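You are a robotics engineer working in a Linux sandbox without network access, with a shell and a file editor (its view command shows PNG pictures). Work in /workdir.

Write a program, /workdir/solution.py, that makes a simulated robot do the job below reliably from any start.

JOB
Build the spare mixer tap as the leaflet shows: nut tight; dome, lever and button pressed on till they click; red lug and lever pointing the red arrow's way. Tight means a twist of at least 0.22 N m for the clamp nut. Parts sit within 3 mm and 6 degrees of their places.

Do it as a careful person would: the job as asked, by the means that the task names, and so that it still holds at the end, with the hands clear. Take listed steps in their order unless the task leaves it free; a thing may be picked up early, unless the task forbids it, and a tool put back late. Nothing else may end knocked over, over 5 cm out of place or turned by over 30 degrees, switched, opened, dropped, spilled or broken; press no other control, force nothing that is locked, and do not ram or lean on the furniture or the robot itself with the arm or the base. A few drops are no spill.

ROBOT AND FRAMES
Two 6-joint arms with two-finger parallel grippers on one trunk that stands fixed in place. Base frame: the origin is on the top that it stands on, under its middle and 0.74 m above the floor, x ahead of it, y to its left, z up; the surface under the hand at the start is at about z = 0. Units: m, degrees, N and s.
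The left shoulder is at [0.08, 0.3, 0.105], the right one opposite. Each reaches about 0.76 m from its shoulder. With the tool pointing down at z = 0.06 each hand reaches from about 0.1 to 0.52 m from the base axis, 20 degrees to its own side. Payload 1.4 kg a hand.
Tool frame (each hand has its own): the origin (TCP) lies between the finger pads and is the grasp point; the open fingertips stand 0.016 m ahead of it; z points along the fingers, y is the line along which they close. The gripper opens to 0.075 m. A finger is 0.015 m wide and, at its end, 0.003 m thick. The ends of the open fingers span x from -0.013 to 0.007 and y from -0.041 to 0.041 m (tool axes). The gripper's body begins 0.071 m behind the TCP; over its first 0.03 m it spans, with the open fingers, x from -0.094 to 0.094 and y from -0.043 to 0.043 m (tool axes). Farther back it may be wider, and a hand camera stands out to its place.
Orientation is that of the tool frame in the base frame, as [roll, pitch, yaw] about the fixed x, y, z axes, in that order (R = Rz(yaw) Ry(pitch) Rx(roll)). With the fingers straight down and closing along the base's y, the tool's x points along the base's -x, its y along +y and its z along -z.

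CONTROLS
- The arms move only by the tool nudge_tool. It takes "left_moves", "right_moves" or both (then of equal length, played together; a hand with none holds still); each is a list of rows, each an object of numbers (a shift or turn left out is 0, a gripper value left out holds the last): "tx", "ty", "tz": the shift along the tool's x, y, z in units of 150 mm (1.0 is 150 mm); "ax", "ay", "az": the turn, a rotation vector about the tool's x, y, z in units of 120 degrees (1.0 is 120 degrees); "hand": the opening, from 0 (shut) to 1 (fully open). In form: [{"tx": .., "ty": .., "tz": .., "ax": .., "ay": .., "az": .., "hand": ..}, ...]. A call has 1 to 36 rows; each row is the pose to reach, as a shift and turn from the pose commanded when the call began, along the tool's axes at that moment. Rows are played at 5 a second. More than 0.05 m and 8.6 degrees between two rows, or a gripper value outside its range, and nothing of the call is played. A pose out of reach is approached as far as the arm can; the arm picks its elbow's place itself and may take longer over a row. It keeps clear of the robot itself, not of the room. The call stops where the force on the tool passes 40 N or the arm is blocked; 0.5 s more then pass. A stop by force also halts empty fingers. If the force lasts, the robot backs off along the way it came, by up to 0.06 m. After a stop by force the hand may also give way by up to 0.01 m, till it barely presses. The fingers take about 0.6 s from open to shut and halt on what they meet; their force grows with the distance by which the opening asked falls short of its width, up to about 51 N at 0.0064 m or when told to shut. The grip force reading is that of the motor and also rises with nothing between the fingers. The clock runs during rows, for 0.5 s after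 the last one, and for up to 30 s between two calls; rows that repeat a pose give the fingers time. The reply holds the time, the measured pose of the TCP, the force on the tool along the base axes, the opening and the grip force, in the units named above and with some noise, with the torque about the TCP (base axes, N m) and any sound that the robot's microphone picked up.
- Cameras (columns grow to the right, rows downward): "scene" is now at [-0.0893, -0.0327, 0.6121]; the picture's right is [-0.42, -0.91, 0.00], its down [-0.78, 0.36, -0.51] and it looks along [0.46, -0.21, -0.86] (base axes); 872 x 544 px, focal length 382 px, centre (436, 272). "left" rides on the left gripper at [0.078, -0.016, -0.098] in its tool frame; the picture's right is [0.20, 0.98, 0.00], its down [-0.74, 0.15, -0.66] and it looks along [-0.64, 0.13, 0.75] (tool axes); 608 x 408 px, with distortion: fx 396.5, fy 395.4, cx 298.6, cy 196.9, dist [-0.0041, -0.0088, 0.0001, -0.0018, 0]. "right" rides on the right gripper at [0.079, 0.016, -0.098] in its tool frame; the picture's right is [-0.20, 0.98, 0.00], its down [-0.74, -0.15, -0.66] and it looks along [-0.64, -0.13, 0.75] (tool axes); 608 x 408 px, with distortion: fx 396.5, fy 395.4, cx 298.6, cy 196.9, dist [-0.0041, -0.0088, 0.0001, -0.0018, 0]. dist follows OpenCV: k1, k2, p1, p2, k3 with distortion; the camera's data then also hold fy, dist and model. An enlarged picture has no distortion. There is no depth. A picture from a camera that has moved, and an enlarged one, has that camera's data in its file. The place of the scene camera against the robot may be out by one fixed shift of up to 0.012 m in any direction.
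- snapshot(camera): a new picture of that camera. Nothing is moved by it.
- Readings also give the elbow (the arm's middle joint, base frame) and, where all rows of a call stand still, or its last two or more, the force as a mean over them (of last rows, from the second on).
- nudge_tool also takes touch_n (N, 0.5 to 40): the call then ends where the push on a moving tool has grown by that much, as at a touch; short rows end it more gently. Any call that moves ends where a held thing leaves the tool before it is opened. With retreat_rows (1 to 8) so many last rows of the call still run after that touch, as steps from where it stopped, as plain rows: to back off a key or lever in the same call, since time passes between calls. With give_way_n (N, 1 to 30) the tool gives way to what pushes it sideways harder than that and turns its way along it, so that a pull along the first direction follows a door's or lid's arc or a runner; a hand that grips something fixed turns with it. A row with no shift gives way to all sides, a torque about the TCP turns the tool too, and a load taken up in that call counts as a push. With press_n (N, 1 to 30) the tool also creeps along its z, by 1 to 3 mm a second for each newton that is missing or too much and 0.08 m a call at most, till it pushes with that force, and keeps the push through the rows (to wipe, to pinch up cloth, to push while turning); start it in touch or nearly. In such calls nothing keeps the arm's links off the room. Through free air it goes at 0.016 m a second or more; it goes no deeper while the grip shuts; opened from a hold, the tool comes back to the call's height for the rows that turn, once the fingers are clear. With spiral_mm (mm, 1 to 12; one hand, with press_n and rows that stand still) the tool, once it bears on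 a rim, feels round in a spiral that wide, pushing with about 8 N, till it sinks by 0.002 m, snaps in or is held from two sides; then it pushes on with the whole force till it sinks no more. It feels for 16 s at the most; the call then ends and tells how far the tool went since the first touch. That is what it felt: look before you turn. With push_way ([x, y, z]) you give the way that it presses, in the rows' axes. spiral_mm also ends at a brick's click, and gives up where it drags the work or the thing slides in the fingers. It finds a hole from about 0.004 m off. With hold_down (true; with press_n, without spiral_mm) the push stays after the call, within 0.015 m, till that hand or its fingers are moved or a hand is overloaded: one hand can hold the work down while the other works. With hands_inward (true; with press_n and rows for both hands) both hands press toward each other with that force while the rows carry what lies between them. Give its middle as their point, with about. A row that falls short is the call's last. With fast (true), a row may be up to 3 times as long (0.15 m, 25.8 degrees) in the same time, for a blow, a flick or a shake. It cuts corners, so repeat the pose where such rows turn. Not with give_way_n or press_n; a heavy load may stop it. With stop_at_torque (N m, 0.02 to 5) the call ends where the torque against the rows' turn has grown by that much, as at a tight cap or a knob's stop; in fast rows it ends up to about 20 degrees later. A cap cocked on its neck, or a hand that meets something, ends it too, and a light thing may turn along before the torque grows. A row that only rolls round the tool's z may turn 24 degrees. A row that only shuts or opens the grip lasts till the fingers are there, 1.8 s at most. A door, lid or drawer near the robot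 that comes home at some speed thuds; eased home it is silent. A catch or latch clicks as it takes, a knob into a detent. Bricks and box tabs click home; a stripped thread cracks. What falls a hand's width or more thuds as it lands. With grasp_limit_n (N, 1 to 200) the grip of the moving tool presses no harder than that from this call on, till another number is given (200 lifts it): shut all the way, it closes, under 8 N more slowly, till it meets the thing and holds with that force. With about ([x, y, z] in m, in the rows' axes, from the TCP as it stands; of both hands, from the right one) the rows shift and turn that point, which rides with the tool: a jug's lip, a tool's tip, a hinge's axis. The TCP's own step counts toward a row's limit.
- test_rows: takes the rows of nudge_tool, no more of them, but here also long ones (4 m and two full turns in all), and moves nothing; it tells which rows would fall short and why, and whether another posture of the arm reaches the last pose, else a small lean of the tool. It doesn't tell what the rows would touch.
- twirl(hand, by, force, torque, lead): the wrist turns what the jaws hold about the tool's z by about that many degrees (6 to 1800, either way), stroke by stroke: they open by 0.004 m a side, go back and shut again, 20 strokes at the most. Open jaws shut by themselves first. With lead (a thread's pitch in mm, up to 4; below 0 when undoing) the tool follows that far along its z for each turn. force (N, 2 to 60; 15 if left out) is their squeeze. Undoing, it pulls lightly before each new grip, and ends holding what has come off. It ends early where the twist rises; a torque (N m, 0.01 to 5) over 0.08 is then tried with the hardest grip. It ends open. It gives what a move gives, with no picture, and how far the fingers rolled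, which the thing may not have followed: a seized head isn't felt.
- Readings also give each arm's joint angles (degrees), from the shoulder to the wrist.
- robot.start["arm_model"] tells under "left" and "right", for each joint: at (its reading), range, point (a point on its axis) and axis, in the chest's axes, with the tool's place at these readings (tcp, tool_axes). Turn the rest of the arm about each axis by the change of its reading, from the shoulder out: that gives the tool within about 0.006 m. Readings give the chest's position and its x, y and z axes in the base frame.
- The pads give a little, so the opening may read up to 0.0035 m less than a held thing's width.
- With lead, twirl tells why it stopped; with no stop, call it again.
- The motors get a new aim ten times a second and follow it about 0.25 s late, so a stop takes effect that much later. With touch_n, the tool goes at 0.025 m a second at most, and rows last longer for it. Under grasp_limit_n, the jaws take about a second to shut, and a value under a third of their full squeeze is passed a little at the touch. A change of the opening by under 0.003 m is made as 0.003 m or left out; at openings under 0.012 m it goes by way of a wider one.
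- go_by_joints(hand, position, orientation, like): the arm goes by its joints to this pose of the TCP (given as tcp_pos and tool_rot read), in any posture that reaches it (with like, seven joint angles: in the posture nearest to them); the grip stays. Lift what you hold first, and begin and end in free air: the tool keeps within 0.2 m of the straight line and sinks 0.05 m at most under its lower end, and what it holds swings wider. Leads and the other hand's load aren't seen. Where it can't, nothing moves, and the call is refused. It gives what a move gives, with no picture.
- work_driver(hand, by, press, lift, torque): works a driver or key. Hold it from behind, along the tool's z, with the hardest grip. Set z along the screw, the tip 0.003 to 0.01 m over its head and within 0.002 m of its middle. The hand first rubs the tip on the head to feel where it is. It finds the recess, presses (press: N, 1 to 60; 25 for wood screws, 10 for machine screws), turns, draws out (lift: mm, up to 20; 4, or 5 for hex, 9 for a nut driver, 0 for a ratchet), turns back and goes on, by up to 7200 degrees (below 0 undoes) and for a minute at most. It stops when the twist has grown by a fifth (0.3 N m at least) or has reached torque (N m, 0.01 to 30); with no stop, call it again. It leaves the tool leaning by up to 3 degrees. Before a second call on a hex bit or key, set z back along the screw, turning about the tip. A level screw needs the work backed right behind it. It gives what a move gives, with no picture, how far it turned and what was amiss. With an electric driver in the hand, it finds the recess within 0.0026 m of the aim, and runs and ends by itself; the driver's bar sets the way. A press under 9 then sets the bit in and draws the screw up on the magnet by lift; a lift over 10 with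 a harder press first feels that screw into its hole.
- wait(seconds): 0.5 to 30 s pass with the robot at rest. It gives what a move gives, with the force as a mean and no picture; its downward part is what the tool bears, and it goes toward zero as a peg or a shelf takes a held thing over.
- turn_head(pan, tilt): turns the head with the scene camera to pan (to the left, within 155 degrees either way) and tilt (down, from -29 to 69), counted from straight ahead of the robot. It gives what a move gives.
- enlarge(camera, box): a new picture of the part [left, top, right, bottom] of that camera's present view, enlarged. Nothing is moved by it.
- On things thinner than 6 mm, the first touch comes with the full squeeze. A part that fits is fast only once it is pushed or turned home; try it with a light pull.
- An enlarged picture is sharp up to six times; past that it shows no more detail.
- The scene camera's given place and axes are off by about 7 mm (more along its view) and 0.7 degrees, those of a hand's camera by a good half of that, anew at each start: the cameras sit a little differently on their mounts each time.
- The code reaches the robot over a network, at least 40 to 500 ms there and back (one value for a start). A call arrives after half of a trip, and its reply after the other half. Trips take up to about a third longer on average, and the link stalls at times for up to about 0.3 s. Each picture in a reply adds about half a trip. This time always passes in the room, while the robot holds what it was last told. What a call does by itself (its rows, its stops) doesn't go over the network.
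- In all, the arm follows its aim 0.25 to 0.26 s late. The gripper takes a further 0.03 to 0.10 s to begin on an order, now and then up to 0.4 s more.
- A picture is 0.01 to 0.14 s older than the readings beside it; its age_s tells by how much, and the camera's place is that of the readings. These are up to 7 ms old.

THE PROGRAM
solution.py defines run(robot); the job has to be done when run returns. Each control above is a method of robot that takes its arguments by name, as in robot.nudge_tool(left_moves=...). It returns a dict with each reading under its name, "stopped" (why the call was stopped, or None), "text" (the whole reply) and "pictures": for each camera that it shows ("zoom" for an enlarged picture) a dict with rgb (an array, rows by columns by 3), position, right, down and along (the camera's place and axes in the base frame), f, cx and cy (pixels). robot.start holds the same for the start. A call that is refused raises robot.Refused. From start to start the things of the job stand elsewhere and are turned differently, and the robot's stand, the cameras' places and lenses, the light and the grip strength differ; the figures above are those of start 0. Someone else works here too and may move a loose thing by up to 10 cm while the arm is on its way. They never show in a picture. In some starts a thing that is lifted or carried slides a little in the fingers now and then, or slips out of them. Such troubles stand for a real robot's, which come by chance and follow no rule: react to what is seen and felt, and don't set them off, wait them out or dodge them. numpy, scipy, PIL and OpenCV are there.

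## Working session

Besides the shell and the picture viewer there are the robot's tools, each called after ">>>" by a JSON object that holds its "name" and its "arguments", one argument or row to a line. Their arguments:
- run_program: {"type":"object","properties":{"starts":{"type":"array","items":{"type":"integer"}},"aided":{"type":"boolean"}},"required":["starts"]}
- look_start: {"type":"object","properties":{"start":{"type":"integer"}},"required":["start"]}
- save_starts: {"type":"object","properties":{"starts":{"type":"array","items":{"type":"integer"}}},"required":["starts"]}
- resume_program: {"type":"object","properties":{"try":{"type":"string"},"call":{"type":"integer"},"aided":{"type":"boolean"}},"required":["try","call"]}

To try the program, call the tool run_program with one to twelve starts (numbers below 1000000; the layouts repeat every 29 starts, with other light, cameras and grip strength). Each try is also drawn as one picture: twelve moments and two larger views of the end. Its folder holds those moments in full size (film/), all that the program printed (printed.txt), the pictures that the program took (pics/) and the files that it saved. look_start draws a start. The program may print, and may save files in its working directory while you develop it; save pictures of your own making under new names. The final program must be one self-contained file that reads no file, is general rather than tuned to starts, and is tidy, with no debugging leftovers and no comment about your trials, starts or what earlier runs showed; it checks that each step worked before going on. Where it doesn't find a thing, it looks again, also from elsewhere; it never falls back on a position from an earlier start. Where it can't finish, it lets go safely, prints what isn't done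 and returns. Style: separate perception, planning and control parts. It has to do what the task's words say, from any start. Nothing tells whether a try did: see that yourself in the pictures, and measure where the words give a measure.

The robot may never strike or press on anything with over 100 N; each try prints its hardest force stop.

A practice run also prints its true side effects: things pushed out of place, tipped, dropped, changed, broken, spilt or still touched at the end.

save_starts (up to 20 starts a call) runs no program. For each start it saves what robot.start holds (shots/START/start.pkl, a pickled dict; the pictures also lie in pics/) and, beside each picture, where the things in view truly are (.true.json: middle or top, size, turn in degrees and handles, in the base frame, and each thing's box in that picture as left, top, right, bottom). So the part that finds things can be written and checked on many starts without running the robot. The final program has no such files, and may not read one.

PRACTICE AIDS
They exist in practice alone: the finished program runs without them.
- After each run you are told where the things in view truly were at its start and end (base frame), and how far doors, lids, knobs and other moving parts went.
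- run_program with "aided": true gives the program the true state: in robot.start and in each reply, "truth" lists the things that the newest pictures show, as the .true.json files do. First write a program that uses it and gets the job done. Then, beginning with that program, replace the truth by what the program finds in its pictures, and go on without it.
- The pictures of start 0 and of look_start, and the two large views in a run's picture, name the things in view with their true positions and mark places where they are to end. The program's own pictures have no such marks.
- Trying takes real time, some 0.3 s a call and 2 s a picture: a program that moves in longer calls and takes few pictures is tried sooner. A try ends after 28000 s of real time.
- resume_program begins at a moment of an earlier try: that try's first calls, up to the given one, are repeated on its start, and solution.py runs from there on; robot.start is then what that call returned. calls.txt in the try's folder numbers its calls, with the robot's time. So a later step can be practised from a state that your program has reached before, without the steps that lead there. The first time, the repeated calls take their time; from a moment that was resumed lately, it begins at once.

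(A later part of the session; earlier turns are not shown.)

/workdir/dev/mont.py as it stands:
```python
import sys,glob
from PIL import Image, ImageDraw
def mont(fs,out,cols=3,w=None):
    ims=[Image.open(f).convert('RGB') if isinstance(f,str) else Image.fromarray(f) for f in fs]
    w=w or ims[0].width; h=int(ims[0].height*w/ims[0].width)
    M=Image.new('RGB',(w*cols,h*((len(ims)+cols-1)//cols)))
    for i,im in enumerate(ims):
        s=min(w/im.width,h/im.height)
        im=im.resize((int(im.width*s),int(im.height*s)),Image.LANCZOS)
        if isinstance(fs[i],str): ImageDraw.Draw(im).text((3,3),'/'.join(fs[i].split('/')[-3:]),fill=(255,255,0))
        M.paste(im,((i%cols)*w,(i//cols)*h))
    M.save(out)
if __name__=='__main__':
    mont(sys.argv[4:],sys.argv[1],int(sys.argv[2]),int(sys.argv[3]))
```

```bash
cd /workdir; cat src/g_control.py; cat dev/lib.py
```

```text
# ======================================================================================
# CONTROL: the robot's calls, and moving one hand along joint paths
# ======================================================================================

ROW_KEYS = ("tx", "ty", "tz", "ax", "ay", "az")
ROW_UNITS = np.array([0.15] * 3 + [120 * DEG] * 3)
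ROW_SHIFT, ROW_TURN, ROWS_PER_CALL = 0.04, 7.2 * DEG, 24
FRICTION_LAG = np.array([0.15, 0.24, 0.22, 0.22, 0.22, 0.22]) * DEG


class Trouble(Exception):
    """A step did not work out."""


class Stopped(Trouble):
    """The robot ended a move early."""


class Missing(Trouble):
    """A thing is not where it was."""


class Awkward(Trouble):
    """A part lies badly in the fingers."""


class Rig:
    """The robot, with its newest readings and the number of clicks heard."""

    def __init__(self, robot):
        self.robot, self.readings, self.clicks, self.hands = robot, dict(robot.start), 0, []
        self.lenses = {name: View(picture) for name, picture in robot.start["pictures"].items()}

    def call(self, name, **arguments):
        try:
            reply = getattr(self.robot, name)(**arguments)
        except self.robot.Refused as refusal:
            raise Trouble(f"{name} was refused: {refusal}")
        self.readings.update(reply)
        heard = reply["text"].partition("heard:")[2].partition("\n")[0]
        self.clicks += "snap" in heard or "click" in heard
        return reply

    def picture(self, camera, around=None):
        """A new view, enlarged round some points in the camera's frame if they are given."""
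        if around is None:
            return View(self.call("snapshot", camera=camera)["pictures"][camera])
        lens = self.lenses[camera]
        size = np.array([lens.width, lens.height], float)
        uv = np.clip(lens.pixels(around.reshape(-1, 3)), 0, size)
        half = size / 2 * np.clip((np.ptp(uv, axis=0) / size).max(), 1 / 6, 1)
        middle = np.clip((uv.min(0) + uv.max(0)) / 2, half, size - half)
        box_ = [int(round(v)) for v in (*(middle - half), *(middle + half))]
        return View(self.call("enlarge", camera=camera, box=box_)["pictures"]["zoom"])


class Head:
    """The scene camera; errors tell how it truly sits against its told pose, at each pan and tilt."""

    def __init__(self, rig):
        self.rig, self.errors, self.angles = rig, {}, None
        self.told = rig.lenses["scene"].told

    def camera(self):
        return self.told @ self.errors.get(self.angles, next(iter(self.errors.values()), np.eye(4)))

    def turn(self, pan, tilt):
        """Turns to these degrees, and gives the whole view."""
        if self.angles != (pan, tilt):
            self.rig.call("turn_head", pan=pan, tilt=tilt)
            self.angles = pan, tilt
        return self.picture()

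    def picture(self, around=None):
        """A new view, enlarged round some points in the base frame."""
        view = self.rig.picture("scene", None if around is None else apply(inv(self.camera()), around))
        self.told = view.told
        view.T = self.camera()
        return view


class Hand:
    """Moves one arm. Joints are as the robot reads them; poses are true ones, by the arm's model.
    load is the thing in the fingers, held its pose in the tool's frame and width the opening when it was taken."""

    def __init__(self, rig, side):
        self.rig, self.side = rig, side
        self.arm = ArmModel(side, inv(self.read_pose()) @ rig.lenses[side].told)
        self.load = self.held = self.width = None
        self.resume()
        rig.hands.append(self)

    def resume(self):
        """Takes the measured pose as the commanded one, as the robot does after a stop."""
        self.aim, self.goal, self.trim, self.push = self.read_pose(), self.q(), np.zeros(6), np.zeros(6)
        self.doubt = 2 * self.scatter()

    def scatter(self):
        """Covariance of the pose at which friction lets the tool come to rest."""
        J = jacobian(self.goal, np.zeros(3)) * FRICTION_LAG[:, None]
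        return J.T @ J + np.diag([0.4 * MM] * 3 + [0.001] * 3) ** 2

    def check_aim(self):
        """The commanded pose is known only as a sum of rows; each miss in free air corrects it a little."""
        base, scatter = ARM_BASES[self.side], self.scatter()
        gain = self.doubt @ np.linalg.inv(self.doubt + scatter)
        miss = untwist(forward(self.q())[0] @ inv(forward(self.goal)[0]))
        self.aim = base @ twist(gain @ miss) @ inv(base) @ self.aim
        self.doubt += 0.04 * scatter - gain @ self.doubt

    def reading(self, name):
        return np.array(self.rig.readings[f"{self.side}_{name}"], float)

    def read_pose(self):
        return pose(self.reading("tcp_pos"),
                    Rotation.from_euler("xyz", self.reading("tool_rot"), degrees=True).as_matrix())

    def q(self):
        return inverse(inv(ARM_BASES[self.side]) @ self.read_pose(), stretch=True)

    def tool(self):
        return self.arm.tool(self.q())

    def camera(self):
        return self.tool() @ self.arm.mount

    def part(self):
        return self.tool() @ self.held

    def landing(self, T, level):
        """The pose T of the held part, or as much above it as the fingertips would reach below a level."""
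        return raised(T, dip(T @ inv(self.held), level))

    def opening(self):
        return float(self.reading("opening"))

    def picture(self, around=None):
        """A new view from the hand's camera, enlarged round some points in the base frame."""
        view = self.rig.picture(self.side, None if around is None else apply(inv(self.camera()), around))
        view.T, view.fingers = self.camera(), [(fingers_at(self.opening()), inv(self.arm.mount))]
        return view

    def nudge(self, poses, opening=None, **options):
        """One call through commanded poses."""
        rows = [dict(zip(ROW_KEYS, map(float, untwist(inv(self.aim) @ T) / ROW_UNITS))) for T in poses]
        if opening is not None:
            for row in rows:
                row["hand"] = float(np.clip(opening / FULL_OPENING, 0, 1))
        reply = self.rig.call("nudge_tool", **{f"{self.side}_moves": rows}, **options)
        self.aim, why = poses[-1], reply["stopped"] or ("out of reach" in reply["text"] and "out of reach")
        if why:
            for hand in self.rig.hands:
                hand.resume()
        if self.load is not None and self.opening() < self.width - min(0.004, self.width / 2):
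            thing, self.load = self.load, None
            thing.T, thing.lost = self.part(), True
            raise Missing(f"the {thing.shape.name} slipped out of the fingers")
        if why:
            raise Stopped(f"the {self.side} arm was stopped: {why}")

    def command(self, q, push):
        """Joints to ask for so that the soft arm stands at q, bears its load and exerts the push
        (force and torque at the tool's origin, along the base's axes)."""
        if self.load is not None:
            lift = self.load.shape.weight * UP
            lever = self.arm.tool(q)[:3, :3] @ apply(self.held, self.load.shape.balance)
            push = push + np.r_[lift, np.cross(lever, lift)]
        return q + self.trim + strain(q + self.arm.zeros, push)

    def follow(self, path, push=0.0, pace=1.0, hold=0, opening=None, rows=None, **options):
        """Glides through a dense path of joints while the push changes evenly to the one given."""
        if np.isnan(path).any():
            raise Trouble("a pose is out of reach")
        pushes = np.linspace(self.push, push + np.zeros(6), len(path) + 1)[1:]
        commands = []
        for q, step, wrench in zip(path, np.diff(path, axis=0, prepend=self.goal[None]), pushes):
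            self.trim += (FRICTION_LAG * np.sign(step) - self.trim) * (1 - np.exp(-np.abs(step) / (0.5 * DEG)))
            commands.append(self.command(q, wrench))
        commands = np.clip(commands, np.minimum(JOINT_LOW, path), np.maximum(JOINT_HIGH, path))
        T = np.concatenate([[inv(ARM_BASES[self.side]) @ self.aim], forward(commands)[0]])
        commands = np.vstack([inverse(T[0], stretch=True), commands])
        turn = Rotation.from_matrix(T[1:, :3, :3] @ T[:-1, :3, :3].transpose(0, 2, 1)).magnitude()
        effort = np.maximum(np.linalg.norm(np.diff(T[:, :3, 3], axis=0), axis=1) / ROW_SHIFT, turn / ROW_TURN) / pace
        effort = np.r_[0, np.cumsum(effort + 1e-9)]
        count = math.ceil(effort[-1] + 1.6) if effort[-1] > 0.4 else 1
        speeds = np.minimum(1, np.minimum(0.5 * (np.arange(count) + 1), 0.3 * (count - np.arange(count))))
        speeds = speeds if rows is None else np.ones(rows)
        marks = np.r_[np.cumsum(speeds) / speeds.sum(), np.ones(hold)] * effort[-1]
        poses = ARM_BASES[self.side] @ forward(np.array([np.interp(marks, effort, c) for c in commands.T]).T)[0]
        self.goal, self.push = path[-1], pushes[-1]
        for chunk in np.array_split(poses, math.ceil(len(poses) / ROWS_PER_CALL)):
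            self.nudge(chunk, opening, **options)

    def through(self, corners, **options):
        self.follow(np.vstack([np.linspace(a, b, 25) for a, b in zip(corners, corners[1:])]), hold=1, **options)
        self.check_aim()

    def line(self, *targets, **options):
        """Moves the tool along straight lines through true poses."""
        stops = [self.arm.tool(self.goal), *targets]
        poses = [moved(A, share * offset(A, B)) for A, B in zip(stops, targets) for share in np.linspace(0, 1, 12)]
        self.follow(self.arm.joints(np.array(poses)), **options)

    def miss(self, point=np.zeros(3)):
        """How far a point of the tool, and the tool's axes, are from where they should be."""
        return offset(self.tool() @ pose(point), self.arm.tool(self.goal) @ pose(point))

    def settle(self, within, upright, point=FINGERTIP, tries=3):
        """Closes in on the goal in free air till a point of the tool is within a distance of it, level and upright."""
        for _ in range(tries):
            miss = self.miss(point)
            if max(norm(miss[:2]), 0.04 * norm(miss[3:])) < within and abs(miss[2]) < upright:
                break
            miss[2] *= abs(miss[2]) > upright / 2
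            wanted = moved(self.tool() @ pose(point), miss) @ pose(-point)
            self.trim = np.clip(self.trim + np.nan_to_num(self.arm.joints(wanted) - self.q()), -1.5 * DEG, 1.5 * DEG)
            self.follow(self.goal[None], self.push, hold=1)

    def pressing(self, force, point, torque=(0, 0, 0)):
        """The push with which the hand exerts a force at a point, and a torque."""
        return np.r_[force, np.cross(point - self.arm.tool(self.goal)[:3, 3], force) + torque]

    def fingers(self, opening, squeeze=None):
        """Opens or shuts the grip where it is."""
        options = {} if squeeze is None else {"grasp_limit_n": squeeze}
        self.nudge([self.aim], opening, **options)
        return self.opening()
import glob,json,pickle,sys,time,os
for _f in sorted(glob.glob('/workdir/src/[a-y]_*.py')):
    exec(compile(open(_f).read(),_f,'exec'))
from PIL import Image
from mont import mont
np.set_printoptions(precision=4,suppress=True,linewidth=170)
def load(png):
    j=json.load(open(png[:-4]+'.json'));j['rgb']=np.array(Image.open(png).convert('RGB'));return View(j)
def draw(view,things,scale=1,blockers=(),crop=False,img=None):
    im=cv2.resize(view.rgb,None,fx=scale,fy=scale,interpolation=cv2.INTER_CUBIC) if img is None else img
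    allp=[]
    for m,T in things:
        t=Trace(view,m,T,[(a,b) for a,b in things if a is not m]+list(blockers))
        if not len(t.uv):continue
        o,s=view.edges_across(t.uv,t.normals,2);hit=((abs(o)<1.2)&(s>.2)).any(1)
        for p,h in zip(t.uv,hit):
            q=(p+.5)*scale-.5;allp.append(q)
            cv2.circle(im,(int(round(q[0]*8)),int(round(q[1]*8))),8,(0,255,255) if h else (255,0,255),-1,cv2.LINE_AA,3)
    if crop and allp:
        a=np.maximum(np.min(allp,0)-25,0).astype(int);b=(np.max(allp,0)+25).astype(int);im=im[a[1]:b[1],a[0]:b[0]]
    return np.ascontiguousarray(im)
def bundle(items,build,p0,ps,widths=(4,3,2,1.4,1,.7,.7),pose_s=[.01]*3+[.05]*3,verbose=True,count=500):
    """items: list of dict(view,T,blockers); fits the shape parameters and every pose"""
    p=np.array(p0,float);p0=p.copy();ps=np.array(ps,float);n=len(p)
    for w in widths:
        D=[];cache={}
        for it in items:
            key=it.get('op');bb=build if key is None else build(key)
            if key not in cache:
                m=bb(p);cache[key]=m,[bb(p+np.eye(n)[i]*1e-2) if ps[i]>0 else m for i in range(n)]
            m,ms=cache[key]
            v,T=it['view'],it['T'];t=Trace(v,m,T,it.get('blockers',()),count)
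            if len(t.uv)<10: D.append(None);continue
            P=t.points(m)
            Jp=np.stack([((v.pixels(apply(moved(T,s),P))-t.uv)*t.normals).sum(1)/1e-5 for s in np.eye(6)*1e-5],1)
            Js=np.stack([((v.pixels(apply(T,t.points(mm)))-t.uv)*t.normals).sum(1)/1e-2 for mm in ms],1)
            o,s=v.edges_across(t.uv,t.normals,int(3*w+2));D.append([Jp,Js,o,s,np.zeros(6)])
        dp=np.zeros(n);Pp=np.diag(np.maximum(ps,1e-6)**-2.)
        for k in range(6):
            sig=max(.6,w*(1-.08*k));H=Pp.copy();g=-Pp@(p+dp-p0);keep=[]
            for d,it in zip(D,items):
                if d is None:keep.append(None);continue
                Jp,Js,o,s,dx=d;miss=o-(Jp@dx+Js@dp)[:,None];od=s*np.exp(-.5*(miss/sig)**2);tr=od/(od.sum(1,keepdims=True)+.12)
                W=tr.sum(1)/sig**2/4;r=(tr*miss).sum(1)/sig**2/4
                PP=np.diag(np.array(it.get('s',pose_s))**-2.)
                A=np.linalg.inv(Jp.T@(Jp*W[:,None])+PP);Bm=Jp.T@(Js*W[:,None]);gp=Jp.T@r-PP@dx
                H+=Js.T@(Js*W[:,None])-Bm.T@A@Bm;g+=Js.T@r-Bm.T@A@gp;keep.append((A,Bm,gp))
                it['support']=float(((abs(miss)<1.2)&(s>.2)).any(1).mean())
            st=np.linalg.solve(H,g);dp+=st
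            for d,kp in zip(D,keep):
                if d is not None:d[4]+=kp[0]@(kp[2]-kp[1]@st)
        p+=dp
        for d,it in zip(D,items):
            if d is not None:it['T']=moved(it['T'],d[4])
    if verbose:print('p',p.round(2),'\n sd',np.sqrt(np.diag(np.linalg.inv(H))).round(2),'\n support',np.round([it.get('support',0) for it in items],2))
    return p
def tool_of(r,side): return pose(r[side+'_tcp_pos'],Rotation.from_euler('xyz',r[side+'_tool_rot'],degrees=True).as_matrix())
def things(r):
    t=r['truth'];return t['things'] if isinstance(t,dict) else t
def rectify(view,T,x0,x1,y0,y1,px=4,grid=10,gain=1):
    """picture warped onto the plane z=0 of pose T (camera frame), mm ranges; x right, y up"""
    xs=np.arange(x0,x1,1/px);ys=np.arange(y1,y0,-1/px);X,Y=np.meshgrid(xs,ys)
    uv=view.pixels(apply(T,np.stack([X,Y,0*X],-1)*MM)).astype(np.float32)
    im=cv2.remap(view.rgb,uv,None,cv2.INTER_CUBIC)
    if gain!=1: im=(255*(im/255.)**(1/gain)).astype(np.uint8)
    o=im.copy()
    for g in range(int(np.ceil(x0/grid))*grid,int(x1),grid):
        cv2.line(o,(int((g-x0)*px),0),(int((g-x0)*px),im.shape[0]),(255,0,0) if g==0 else (0,255,255),1)
    for g in range(int(np.ceil(y0/grid))*grid,int(y1),grid):
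        cv2.line(o,(0,int((y1-g)*px)),(im.shape[1],int((y1-g)*px)),(255,0,0) if g==0 else (0,255,255),1)
    im=cv2.addWeighted(im,.7,o,.3,0)
    for g in range(int(np.ceil(x0/grid/2))*grid*2,int(x1),grid*2): cv2.putText(im,str(g),(int((g-x0)*px)+1,12),0,.4,(255,255,0),1)
    for g in range(int(np.ceil(y0/grid/2))*grid*2,int(y1),grid*2): cv2.putText(im,str(g),(1,int((y1-g)*px)-1),0,.4,(255,255,0),1)
    return im
TRUE_SHAPES={'mixer tap body':BOARD,'deck gasket':GASKET,'deck plate':PLATE,'swivel spout':SPOUT,'bearing ring':RING,'tap cartridge':CARTRIDGE,'clamp nut':NUT,'dome cover':DOME,'steel lever':LEVER,'lever button':BUTTON,'spout stand':STAND,'leaflet':LEAFLET,'plate rest':REST}
def thing_of(t):
    sh=TRUE_SHAPES[t['name']];yaw=t['yaw']*DEG
    if sh in(STAND,): R=turn_z(yaw)
    elif sh is REST: R=turn_z(yaw)
    elif sh is LEAFLET: R=turn_z(yaw+90*DEG)
    else: R=turn_z(yaw-90*DEG)
    mid=sh.middle
    if sh is SPOUT:
        mid=np.array([.0855,0,.063]);R=R@(turn_y(t['tilt']*DEG) if t['tilt']<60 else turn_x(90*DEG))
    T=pose(t['centre'])@R@pose(-mid)
    if sh is not SPOUT and t['tilt']<3: T[2,3]=t['foot_top_z'][0]
    return Thing(sh,T)
def layout(st):
    out=[]
    for c in('scene','left','right'):
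        for t in json.load(open(f'/workdir/shots/{st}/pics/000_{c}.true.json'))['things']:
            if t['name'] in TRUE_SHAPES and abs(t['centre'][1])<.8 and not any(o['name']==t['name'] and o['centre']==t['centre'] for o in out): out.append(t)
    return [thing_of(t) for t in out]
U6=np.r_[[1e3]*3,[1/DEG]*3]
SHAPES={s.name:s for s in TRUE_SHAPES.values()}
def log(run):
    L=pickle.load(open(sorted(glob.glob(f'/workdir/runs/{run}*'))[0]+'/log.pkl','rb'));return L
def view_of(e):
    p=dict(e['pic']);p['rgb']=cv2.imdecode(p['rgb'],1);v=View(p)
    if 'C' in e:v.T=e['C']
    return v
def track(L,side,start):
    """per nudge: commanded joints of all rows, measured joints after"""
    aim=tool_of(start,side);out=[];B=inv(ARM_BASES[side])
    for e in L:
        rows=e['args'].get(side+'_moves')
        if e['name']!='nudge_tool' or not rows:continue
        P=[aim@twist(np.array([r[k] for k in ROW_KEYS])*ROW_UNITS) for r in rows]
        m=tool_of(e['r'],side);out.append((e['n'],inverse(B@np.array([aim]+P),True),inverse(B@m,True),e))
        aim=m if e['r']['stopped'] else P[-1]
    return out
def scatter(sets,out,cols=3,size=420):
    ims=[]
    for title,x,y,xr,yr in sets:
        im=np.full((size*2//3,size,3),255,np.uint8);H,W=im.shape[:2]
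        fx=lambda v:int((v-xr[0])/(xr[1]-xr[0])*W);fy=lambda v:int(H-(v-yr[0])/(yr[1]-yr[0])*H)
        for g in np.linspace(*xr,9):cv2.line(im,(fx(g),0),(fx(g),H),(225,225,225));cv2.putText(im,'%.2g'%g,(fx(g),H-3),0,.35,(0,0,0))
        for g in np.linspace(*yr,9):cv2.line(im,(0,fy(g)),(W,fy(g)),(225,225,225));cv2.putText(im,'%.2g'%g,(2,fy(g)),0,.35,(0,0,0))
        for a,b in zip(x,y):cv2.circle(im,(fx(np.clip(a,*xr)),fy(np.clip(b,*yr))),2,(200,0,0),-1)
        cv2.putText(im,title,(40,15),0,.5,(0,0,200));ims.append(im)
    mont(ims,out,cols,size)
def jr(r,side):
    a=np.array(r[side+'_joint angles']);s=-1 if side=='left' else 1
    return np.array([s*a[0],a[1],a[3]-90,a[4],s*(90-a[5]),s*a[6]])*DEG
def items_from(run,name,ns,mesh,reach=.012,tilt=.006,yaw=.03):
    L=log(run);out=[]
    for n in ns:
        e=L[[x['n'] for x in L].index(n)];v=view_of(e);W=e['world'];fing=(fingers_at(e['opening']),inv(e['mount']))
        ld=W['loads'].get(e['side'])
        if ld and W['things'][ld[0]][0]==name:T=e['C']@inv(e['mount'])@ld[1];tl=.08
        else:T=min([t[1] for t in W['things'] if t[0]==name],key=lambda T:norm(T[:3,3]-apply(e['C']@inv(e['mount']),[0,0,.05])));tl=tilt
        T,f=locate(v,mesh,T,[reach/2]*3+[tl,tl,yaw],[fing],reach)
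        out.append(dict(view=v,T=inv(v.T)@T,blockers=[fing],T0=T,n=n,e=e))
    return out
def room_of(path):
    st=pickle.load(open(glob.glob('/workdir/runs/'+path)[0],'rb'));room=Room()
    room.things=[Thing(SHAPES[n],T,f) for n,T,f in st['world']['things']];room.walls,room.mat,room.board=st['walls'],st['mat'],room.all(BOARD,True)[0]
    for s,(h,a) in st['hands'].items():
        room.arms[s]=object.__new__(ArmModel);room.arms[s].__dict__.update(a)
    return room,st
def start_of(n): return pickle.load(open(f'/workdir/shots/{n}/start.pkl','rb'))
```

```bash
cd /workdir; cat src/h_skills.py
```

```text
# ======================================================================================
# CONTROL: the skills from which the job is put together
# ======================================================================================

PITCH, THREAD_RUN = 1.5 * MM, 4 * MM
TIGHT = 0.34


class Worker:
    """The head and the two hands in their room."""

    def __init__(self, robot):
        self.rig, self.room = Rig(robot), Room()
        self.head = Head(self.rig)
        self.hands = {side: Hand(self.rig, side) for side in ARM_BASES}
        self.room.arms = {side: hand.arm for side, hand in self.hands.items()}

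    def space(self, hand, without=()):
        other = self.hands[other_side(hand.side)]
        if other.load is not None:
            other.load.T = other.part()
        return self.room.space(hand.side, [*without, hand.load], other.q())

    def travel(self, hand, goal, opening=None, margin=0.022):
        """Takes a hand and what it holds to these joints by a free way."""
        if np.isnan(goal).any():
            raise Trouble("a pose is out of reach")
        load = hand.load and (hand.load.shape, hand.held)
        corners = self.space(hand).path(hand.goal, goal, max(opening or 0, hand.opening()), load, margin)
        if corners is None:
            raise Trouble("there is no free way")
        hand.through(corners, pace=0.8 if load else 1.0, opening=opening)

    def park(self, but=None):
        for hand in self.hands.values():
            if hand is not but and np.abs(hand.goal - PARKED[hand.side]).max() > 3 * DEG:
                self.travel(hand, PARKED[hand.side])

    def unfold(self):
        """Draws both hands up and back from where they begin, before anything is known of the room."""
        for hand in self.hands.values():
            hand.through([hand.goal, FOLDED, PARKED[hand.side]])

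    def blockers(self, hand, view, without=()):
        """The fingers and the things that may hide something in this view."""
        back = inv(view.T)
        near = [thing for thing in self.room.things if thing not in without and thing is not hand.load
                and norm(thing.middle() - view.T[:3, 3]) < 0.25 + thing.shape.radius]
        return view.fingers + [(thing.shape.mesh, back @ thing.T) for thing in near]

    def calibrate(self, hand):
        """Finds the camera's mount from the fingers, and the arm's true geometry from views of the board."""
        arm, board, views = hand.arm, self.room.board, []
        self.travel(hand, FOLDED)
        for opening in (FULL_OPENING, 0.02):
            hand.fingers(opening)
            views.append((hand.picture(), hand.opening()))
        arm.seen_mount = find_mount(arm.seen_mount, views)
        arm.adopt(arm.x)
        for attempt in range(10):
            if len(arm.sightings) >= 5:
                return
            goal = next_board_view(self.space(hand), board, hand.goal, attempt)
            self.travel(hand, goal, FULL_OPENING, margin=0.022 if len(arm.sightings) > 1 else 0.05)
            view = hand.picture()
            seen, fit = sight_board(view, board, self.blockers(hand, view, [board]), len(arm.sightings) < 2)
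            if fit.support > 0.4 and fit.count > 80:
                arm.learn(hand.q(), seen @ POST_MARK, board.T @ POST_MARK, SIGHTING_WEIGHTS)
        if len(arm.sightings) < 3:
            raise Trouble(f"the {hand.side} camera did not find the board")

    # ---------------------------------------------------------------- taking and setting down

    def look_at(self, hand, thing, reach=0.012):
        """A thing's pose as it shows from close by."""
        view, shape = hand.picture(surroundings(thing.T, thing.shape, reach)), thing.shape
        tilt = 0.05 if shape is SPOUT or tilt_of(thing.T) > 2 * DEG else 0.006
        yaw = {CARTRIDGE: 0.4, LEVER: 0.12, SPOUT: 0.05, GASKET: 0.04, PLATE: 0.04}.get(shape, 1e-4)
        blockers = self.blockers(hand, view, [thing])
        T, fit = best_front(view, PATTERN_OF[shape], [thing.T], [reach / 2, reach / 2, 0.002, tilt, tilt, yaw],
                            blockers, reach)
        if fit.support < 0.55 and not thing.fitted:
            T, fit = shake(view, shape, T, fit, blockers, reach)
        if fit.support < 0.45:
            thing.lost = not thing.fitted
            raise Missing(f"the {shape.name} is not where it was")
        return T

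    def close_on(self, hand, at, width, squeeze):
        """Moves the open fingers in from behind to the tool pose at, and shuts them on something that wide."""
        hand.line(at @ shift(z=-0.7 * BACK_OFF), raised(at, 0.003), pace=0.6, hold=1)
        hand.settle(0.9 * MM, 3 * MM, tries=2)
        balls = hand_ball_centres(at, opened(width))
        touches = min(balls[:, 2].min(), distance(self.room.board.solids()[:1], balls).min()) < 0.003
        hand.line(at, hold=1, push=hand.pressing(-1.5 * touches * UP, apply(at, FINGERTIP)))
        if not touches:
            hand.settle(1.2 * MM, 1.2 * MM, tries=2)
        before = hand.tool()
        if not -0.0045 < hand.fingers(0.0, squeeze) - width < 0.003:
            self.back_off(hand, width)
            raise Trouble("the fingers did not close on the part")
        return before

    def back_off(self, hand, width):
        """Takes the strain off the arm, opens the fingers and draws them back."""
        hand.line(hand.tool())
        hand.fingers(opened(width))
        hand.line(hand.tool() @ shift(z=-BACK_OFF), pace=0.6)

    def take(self, hand, thing, step, grasp):
        """Picks a thing up with one of the step's grasps, unless it turns out to lie otherwise; tells if it did."""
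        grip, width, expected = step.grasps.T[grasp], step.grasps.width[grasp], thing.T
        self.travel(hand, hand.arm.joints(thing.T @ grip @ shift(z=-BACK_OFF)), opened(width))
        thing.T = self.look_at(hand, thing)
        at, lift = thing.T @ grip, self.room.lift(thing)
        if norm(offset(expected, thing.T)[3:]) > 15 * DEG or hand.arm.margin(hand.arm.joints(at)) < 0:
            return False
        hand.held = inv(self.close_on(hand, at, width, step.squeeze)) @ thing.T
        hand.held[1, 3] = inv(grip)[1, 3]
        hand.load, hand.width = thing, hand.opening()
        hand.line(raised(at, lift), pace=0.4, hold=1)
        return True

    def let_go(self, hand):
        thing, hand.load = hand.load, None
        thing.T = hand.part()
        self.back_off(hand, hand.opening())

    def set_down(self, hand, spot):
        """Puts the held thing on the mat at this pose."""
        shape = hand.load.shape
        self.travel(hand, hand.arm.joints(raised(spot, 0.025) @ inv(hand.held)))
        view = hand.picture(surroundings(hand.part(), shape, 0.012))
        held, fit = locate_held(Sight(view, inv(hand.arm.mount), hand.opening()), shape, hand.held, 0.006)
        if fit.support > 0.45 and hand.arm.margin(hand.arm.joints(spot @ inv(held))) > 0:
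            hand.held = held
        self.lower(hand, hand.landing(spot, 0.0))
        self.bear_down(hand, hand.landing(spot, 0.0), 3.0)
        self.let_go(hand)

    def withdraw(self, hand):
        """Gets a hand out of close quarters after a mishap, with what it still holds."""
        hand.line(hand.tool(), pace=0.5)
        if hand.load is not None:
            hand.load.T = hand.part()
            rise = self.room.lift(hand.load) if self.room.on_tap(hand.load.T) else 0.05 - hand.load.T[2, 3]
            goals = [raised(hand.tool(), rise * share) for share in (1, 0.7, 0.4) if rise > 0]
        elif self.space(hand).gaps(hand.q(), opened(hand.opening())).min() < 0.012:
            hand.fingers(opened(hand.opening()))
            goals = [hand.tool() @ shift(z=-BACK_OFF * share) for share in (1, 0.7, 0.4)]
        else:
            goals = []
        for goal in goals:
            if hand.arm.margin(hand.arm.joints(goal)) > -1 * DEG:
                return hand.line(goal, pace=0.3)

    # ---------------------------------------------------------------- fitting

    def post_witness(self, hand, height):
        """Brings the other hand to where its camera sees this one's work at that height on the tap."""
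        witness, eye = self.hands[other_side(hand.side)], self.head if hand.load.shape is SPOUT else hand
        q = witness_view(self.space(witness), witness.goal, self.room.space(hand.side, [hand.load]), hand.q(),
                         apply(self.room.board.T, (0, 0, height)), eye.camera()[:3, 3])
        if q is not None:
            self.travel(witness, q, FULL_OPENING, margin=0.03)
        return [] if q is None else [witness]

    def look_at_fit(self, hand, height, reach, witnesses=()):
        """Measures the held part against the tap; returns the board's pose as it shows from here, or None."""
        tool, shape = hand.tool(), hand.load.shape

        def around(size):
            return np.vstack([apply(tool @ hand.held, (0, 0, min(shape.top, 0.04) / 2)) + size * CORNERS,
                              apply(self.room.board.T, (0, 0, height - 0.02)) + size * CORNERS])

        own = around(0.05 if shape in (GASKET, PLATE) else 0.03 + reach)
        views = [self.head.picture(np.vstack([own, apply(tool @ hand.held, shape.skin)])) if shape is SPOUT
                 else hand.picture(own)] + [witness.picture(around(0.045)) for witness in witnesses]
        board, held = locate_fit(views, self.room.board.T, self.room.tap_mesh(), height, shape, tool, hand.held,
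                                 hand.opening(), reach)
        if held is not None:
            hand.held = held
        return board if held is not None else None

    def hover(self, hand, step, witnessed):
        """Brings the held part exactly over its place; returns the part's pose at home."""
        board, yaw, found, witnesses = self.room.board.T, None, 0, []
        for look in range(7):
            costs = fitting_costs(self.room.space(hand.side, [hand.load]), step, self.room.board.T,
                                  inv(hand.held)[None], np.array([hand.opening()]), 1 * DEG)[0]
            if not np.isfinite(costs.min()):
                raise Awkward(f"the {step.shape.name} cannot be fitted as it is held")
            if yaw is None or costs[yaw] > costs.min() + 4:
                yaw, found, witnesses = costs.argmin(), 0, []
                above = shift(z=step.entry + HOVER) @ turn_z(step.yaws[yaw])
                q = hand.arm.joints(np.array([raised(board, more) @ above @ inv(hand.held) for more in (0.012, 0.006, 0)]))
                self.park(but=hand)
                self.travel(hand, q[np.argmax(hand.arm.margin(q) >= min(2 * DEG, hand.arm.margin(q).max()))])
            if witnessed and found == 1:
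                witnesses = self.post_witness(hand, step.entry)
            seen = self.look_at_fit(hand, step.entry, (0.003 if found else 0.005) * (1 + look // 3), witnesses)
            if seen is None:
                seen = self.look_at_fit(hand, step.entry, 0.012, witnesses)
            if seen is None:
                raise Missing(f"the {step.shape.name} and the tap do not show together")
            board, found = seen, found + 1
            miss = offset(hand.part(), board @ above)
            if found > 1 and norm(miss[:2]) < (0.6 + 0.2 * found) * MM and norm(miss[3:]) < (0.6 + 0.2 * found) * DEG:
                return board @ shift(z=step.home) @ turn_z(step.yaws[yaw])
            if hand.arm.margin(hand.arm.joints(board @ above @ inv(hand.held))) > 0:
                hand.line(board @ above @ inv(hand.held), pace=0.5, hold=1)
                hand.settle(0.6 * MM, 3 * MM, point=hand.held[:3, 3], tries=2)
        raise Trouble(f"the {step.shape.name} could not be lined up")

    @staticmethod
    def lower(hand, T):
        """Lowers the held part toward the pose T; tells by how much it stays above it."""
        hand.line(T @ inv(hand.held), pace=0.25, hold=1)
        return hand.part()[2, 3] - T[2, 3]

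    @staticmethod
    def bear_down(hand, T, force):
        """Pushes the held part straight down from where it sticks above the pose T; tells by how much it stays
        above T."""
        at = raised(T, max(0.0, hand.part()[2, 3] - T[2, 3]))
        hand.line(at @ inv(hand.held), pace=0.25, hold=1, push=hand.pressing(-force * UP, at[:3, 3]))
        return hand.part()[2, 3] - T[2, 3]

    @staticmethod
    def feel_round(hand, T, turns_, rock, swing):
        """Moves the part, as it is pushed down, in a spiral round the pose T, rocking it and swinging it about
        its axis, till it sinks; tells if it did."""
        at = raised(T, hand.part()[2, 3] - T[2, 3])
        for turn in range(turns_):
            poses = [moved(at, np.r_[0.2 * MM * a * np.array([math.cos(a), math.sin(a), 0]), min(1, a / 9) * np.array(
                [rock * math.cos(1.4 * a), rock * math.sin(1.4 * a), swing * math.sin(0.75 * a)])])
                     for a in np.linspace(turn, turn + 1, 25) * 2 * math.pi]
            hand.follow(hand.arm.joints(np.array(poses) @ inv(hand.held)), hand.push, rows=8 + 3 * turn)
            if hand.part()[2, 3] < at[2, 3] - 0.002:
                return True
        return False

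    def slide_on(self, hand, step, home):
        """Leads the held part over each narrow place down to its home, and gives that as it was felt; where the
        part jams it is lifted off again."""
        def felt():
            return pose(np.r_[hand.part()[:2, 3], home[2, 3]], home[:3, :3])

        sleeve, last = step.shape is SPOUT, hand.landing(home, home[2, 3])[2, 3] - home[2, 3]
        swing = step.keyed * (2.5 if step.shape.radius > 0.1 else 6) * DEG
        self.lower(hand, raised(home, step.entry + 0.003 - step.home))
        hand.settle(0.5 * MM, 3 * MM, point=hand.held[:3, 3], tries=2)
        for height in (*step.stages, step.home):
            rise, allowed = max(height - step.home, last), 0.004 if step.crown or height > step.home else 0.0028
            lag, forces = self.lower(hand, raised(home, rise)), [2.5, 5.5]
            guided = hand.part()[2, 3] - home[2, 3] < step.entry - step.home - 0.006
            if sleeve and guided:
                home = felt()
            while lag > allowed and forces:
                before, lag = lag, self.bear_down(hand, raised(home, rise), forces[0])
                if lag > max(allowed, before - 0.0015):
                    if self.feel_round(hand, home, 3 if guided or sleeve else 5, 1.5 * DEG * sleeve, swing):
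                        home = felt()
                    else:
                        forces.pop(0)
                    lag = hand.part()[2, 3] - home[2, 3] - rise
            if lag > allowed:
                self.lower(hand, raised(home, step.entry + HOVER - step.home))
                raise Trouble(f"the {step.shape.name} did not slide on")
        self.bear_down(hand, raised(home, last), 2.5)
        return home

    def press(self, hand, point, clicks):
        """Presses down at a point, harder and harder, till it clicks or the fingers slide; tells if it clicked."""
        at = hand.tool()
        for force in PRESS_FORCES:
            push = hand.pressing(-force * UP, point)
            if self.rig.clicks > clicks or hand.tool()[2, 3] < at[2, 3] - 0.011 \
                    or joint_margin(hand.command(hand.goal, push)) < -1.5 * DEG:
                break
            hand.follow(hand.goal[None], push, pace=0.35, hold=1)
        hand.line(hand.tool(), pace=0.5)
        return self.rig.clicks > clicks

    def press_on_top(self, thing, step):
        """Presses a part that sits on the tap with the fingertips; tells if it clicked."""
        self.park()
        (cost, at), hand = min(((plan_press(self.space(hand, [thing]), thing.T, step), hand)
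                                for hand in self.hands.values()), key=lambda plan: plan[0][0])
        if not np.isfinite(cost):
            raise Trouble(f"the {step.shape.name} cannot be reached from above")
        self.travel(hand, hand.arm.joints(raised(at, 0.025)), 0.03)
        at = self.look_at(hand, thing, 0.004) @ inv(thing.T) @ at
        hand.line(raised(at, 0.005), pace=0.4, hold=1, opening=step.crown[1] * MM)
        hand.settle(0.6 * MM, 2 * MM)
        hand.line(at, pace=0.15, hold=1, push=hand.pressing(-3 * UP, apply(at, FINGERTIP)))
        clicked = self.press(hand, apply(at, FINGERTIP), self.rig.clicks)
        hand.line(raised(at, 0.025), pace=0.5)
        return clicked

    # ---------------------------------------------------------------- turning

    def tighten(self, nut, step):
        """Runs the nut down stroke by stroke and draws it tight."""
        (grasp, span), hand = max(((plan_stroke(self.space(hand, [nut]), nut.T, step.grasps), hand)
                                   for hand in self.hands.values()), key=lambda plan: plan[0][1])
        if span < 30 * DEG:
            raise Trouble("the nut cannot be turned")
        grip, width = step.grasps.T[grasp], step.grasps.width[grasp]
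        self.park(but=hand)
        self.travel(hand, hand.arm.joints(nut.T @ grip @ shift(z=-BACK_OFF)), opened(width))
        T = self.look_at(hand, nut, 0.004)
        T = pose(T[:3, 3], nut.T[:3, :3])
        self.close_on(hand, T @ grip, width, step.squeeze)
        angles = np.linspace(0, span - 6 * DEG, 30)
        for _ in range(math.ceil(1700 * DEG / angles[-1])):
            sink = np.minimum(angles * PITCH / (2 * math.pi), max(0.0, T[2, 3] - step.home + 0.005))
            arc = hand.arm.joints(np.array([raised(T, -dz) @ turn_z(-a) @ grip for a, dz in zip(angles, sink)]))
            try:
                hand.follow(arc, hand.pressing(-3 * UP, T[:3, 3]), stop_at_torque=0.2)
            except Stopped:
                if self.draw_tight(hand, T[:3, 3]):
                    self.back_off(hand, width)
                    return
            T = raised(T, -sink[np.abs(arc - hand.q()).sum(1).argmin()])
            hand.fingers(width + 0.012)
            back = hand.arm.joints(np.array([T @ turn_z(-a) @ grip for a in angles]))
            hand.follow(back[np.abs(back - hand.q()).sum(1).argmin()::-1], hold=1)
            hand.fingers(0.0, step.squeeze)
        self.back_off(hand, width)
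        raise Trouble("the nut did not get tight")

    @staticmethod
    def draw_tight(hand, axis):
        """With the hardest grip turns slowly on about an upright axis; tells whether the twist got high enough."""
        hand.fingers(0.0, 60)
        start, best = hand.tool(), 0.0
        for angle in np.arange(3, 40, 2) * DEG:
            ahead = pose(axis) @ turn_z(-angle) @ pose(-axis) @ start
            if hand.arm.margin(hand.arm.joints(ahead)) < 0 or best > TIGHT or (angle > 12 * DEG and best < 0.12):
                break
            hand.line(ahead, pace=0.2, hold=2)
            best = max(best, min(hand.reading("moment")[2], -(hand.miss()[5] + 0.7 * DEG) * JOINT_STIFFNESS[5]))
        return best > TIGHT

    def swivel(self, spout, step, yaw):
        """Leads the spout round by its pipe toward a yaw, as far as one grasp can take it; tells if it arrived."""
        grasps = step.grasps
        plans = [(*plan_swivel(self.space(hand, [spout]), arc, grasps.T, grasps.width, grasps.cost / 3), hand, arc)
                 for arc in list(swivel_arcs(self.room, spout, yaw))[:1] for hand in self.hands.values()]
        merit, grasp, count, hand, arc = max(plans, key=lambda plan: plan[0], default=(-np.inf,) + (None,) * 4)
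        if not np.isfinite(merit):
            raise Trouble("the spout cannot be swivelled")
        grip, width = grasps.T[grasp], grasps.width[grasp]
        self.park(but=hand)
        self.travel(hand, hand.arm.joints(arc[0] @ grip @ shift(z=-BACK_OFF)), opened(width))
        self.close_on(hand, arc[0] @ grip, width, 15)
        hand.line(*(arc[1:count] @ grip), pace=0.5, hold=1)
        hand.settle(1.0 * MM, 5 * MM, tries=2)
        spout.T = arc[count - 1]
        self.back_off(hand, width)
        return count == len(arc)
```

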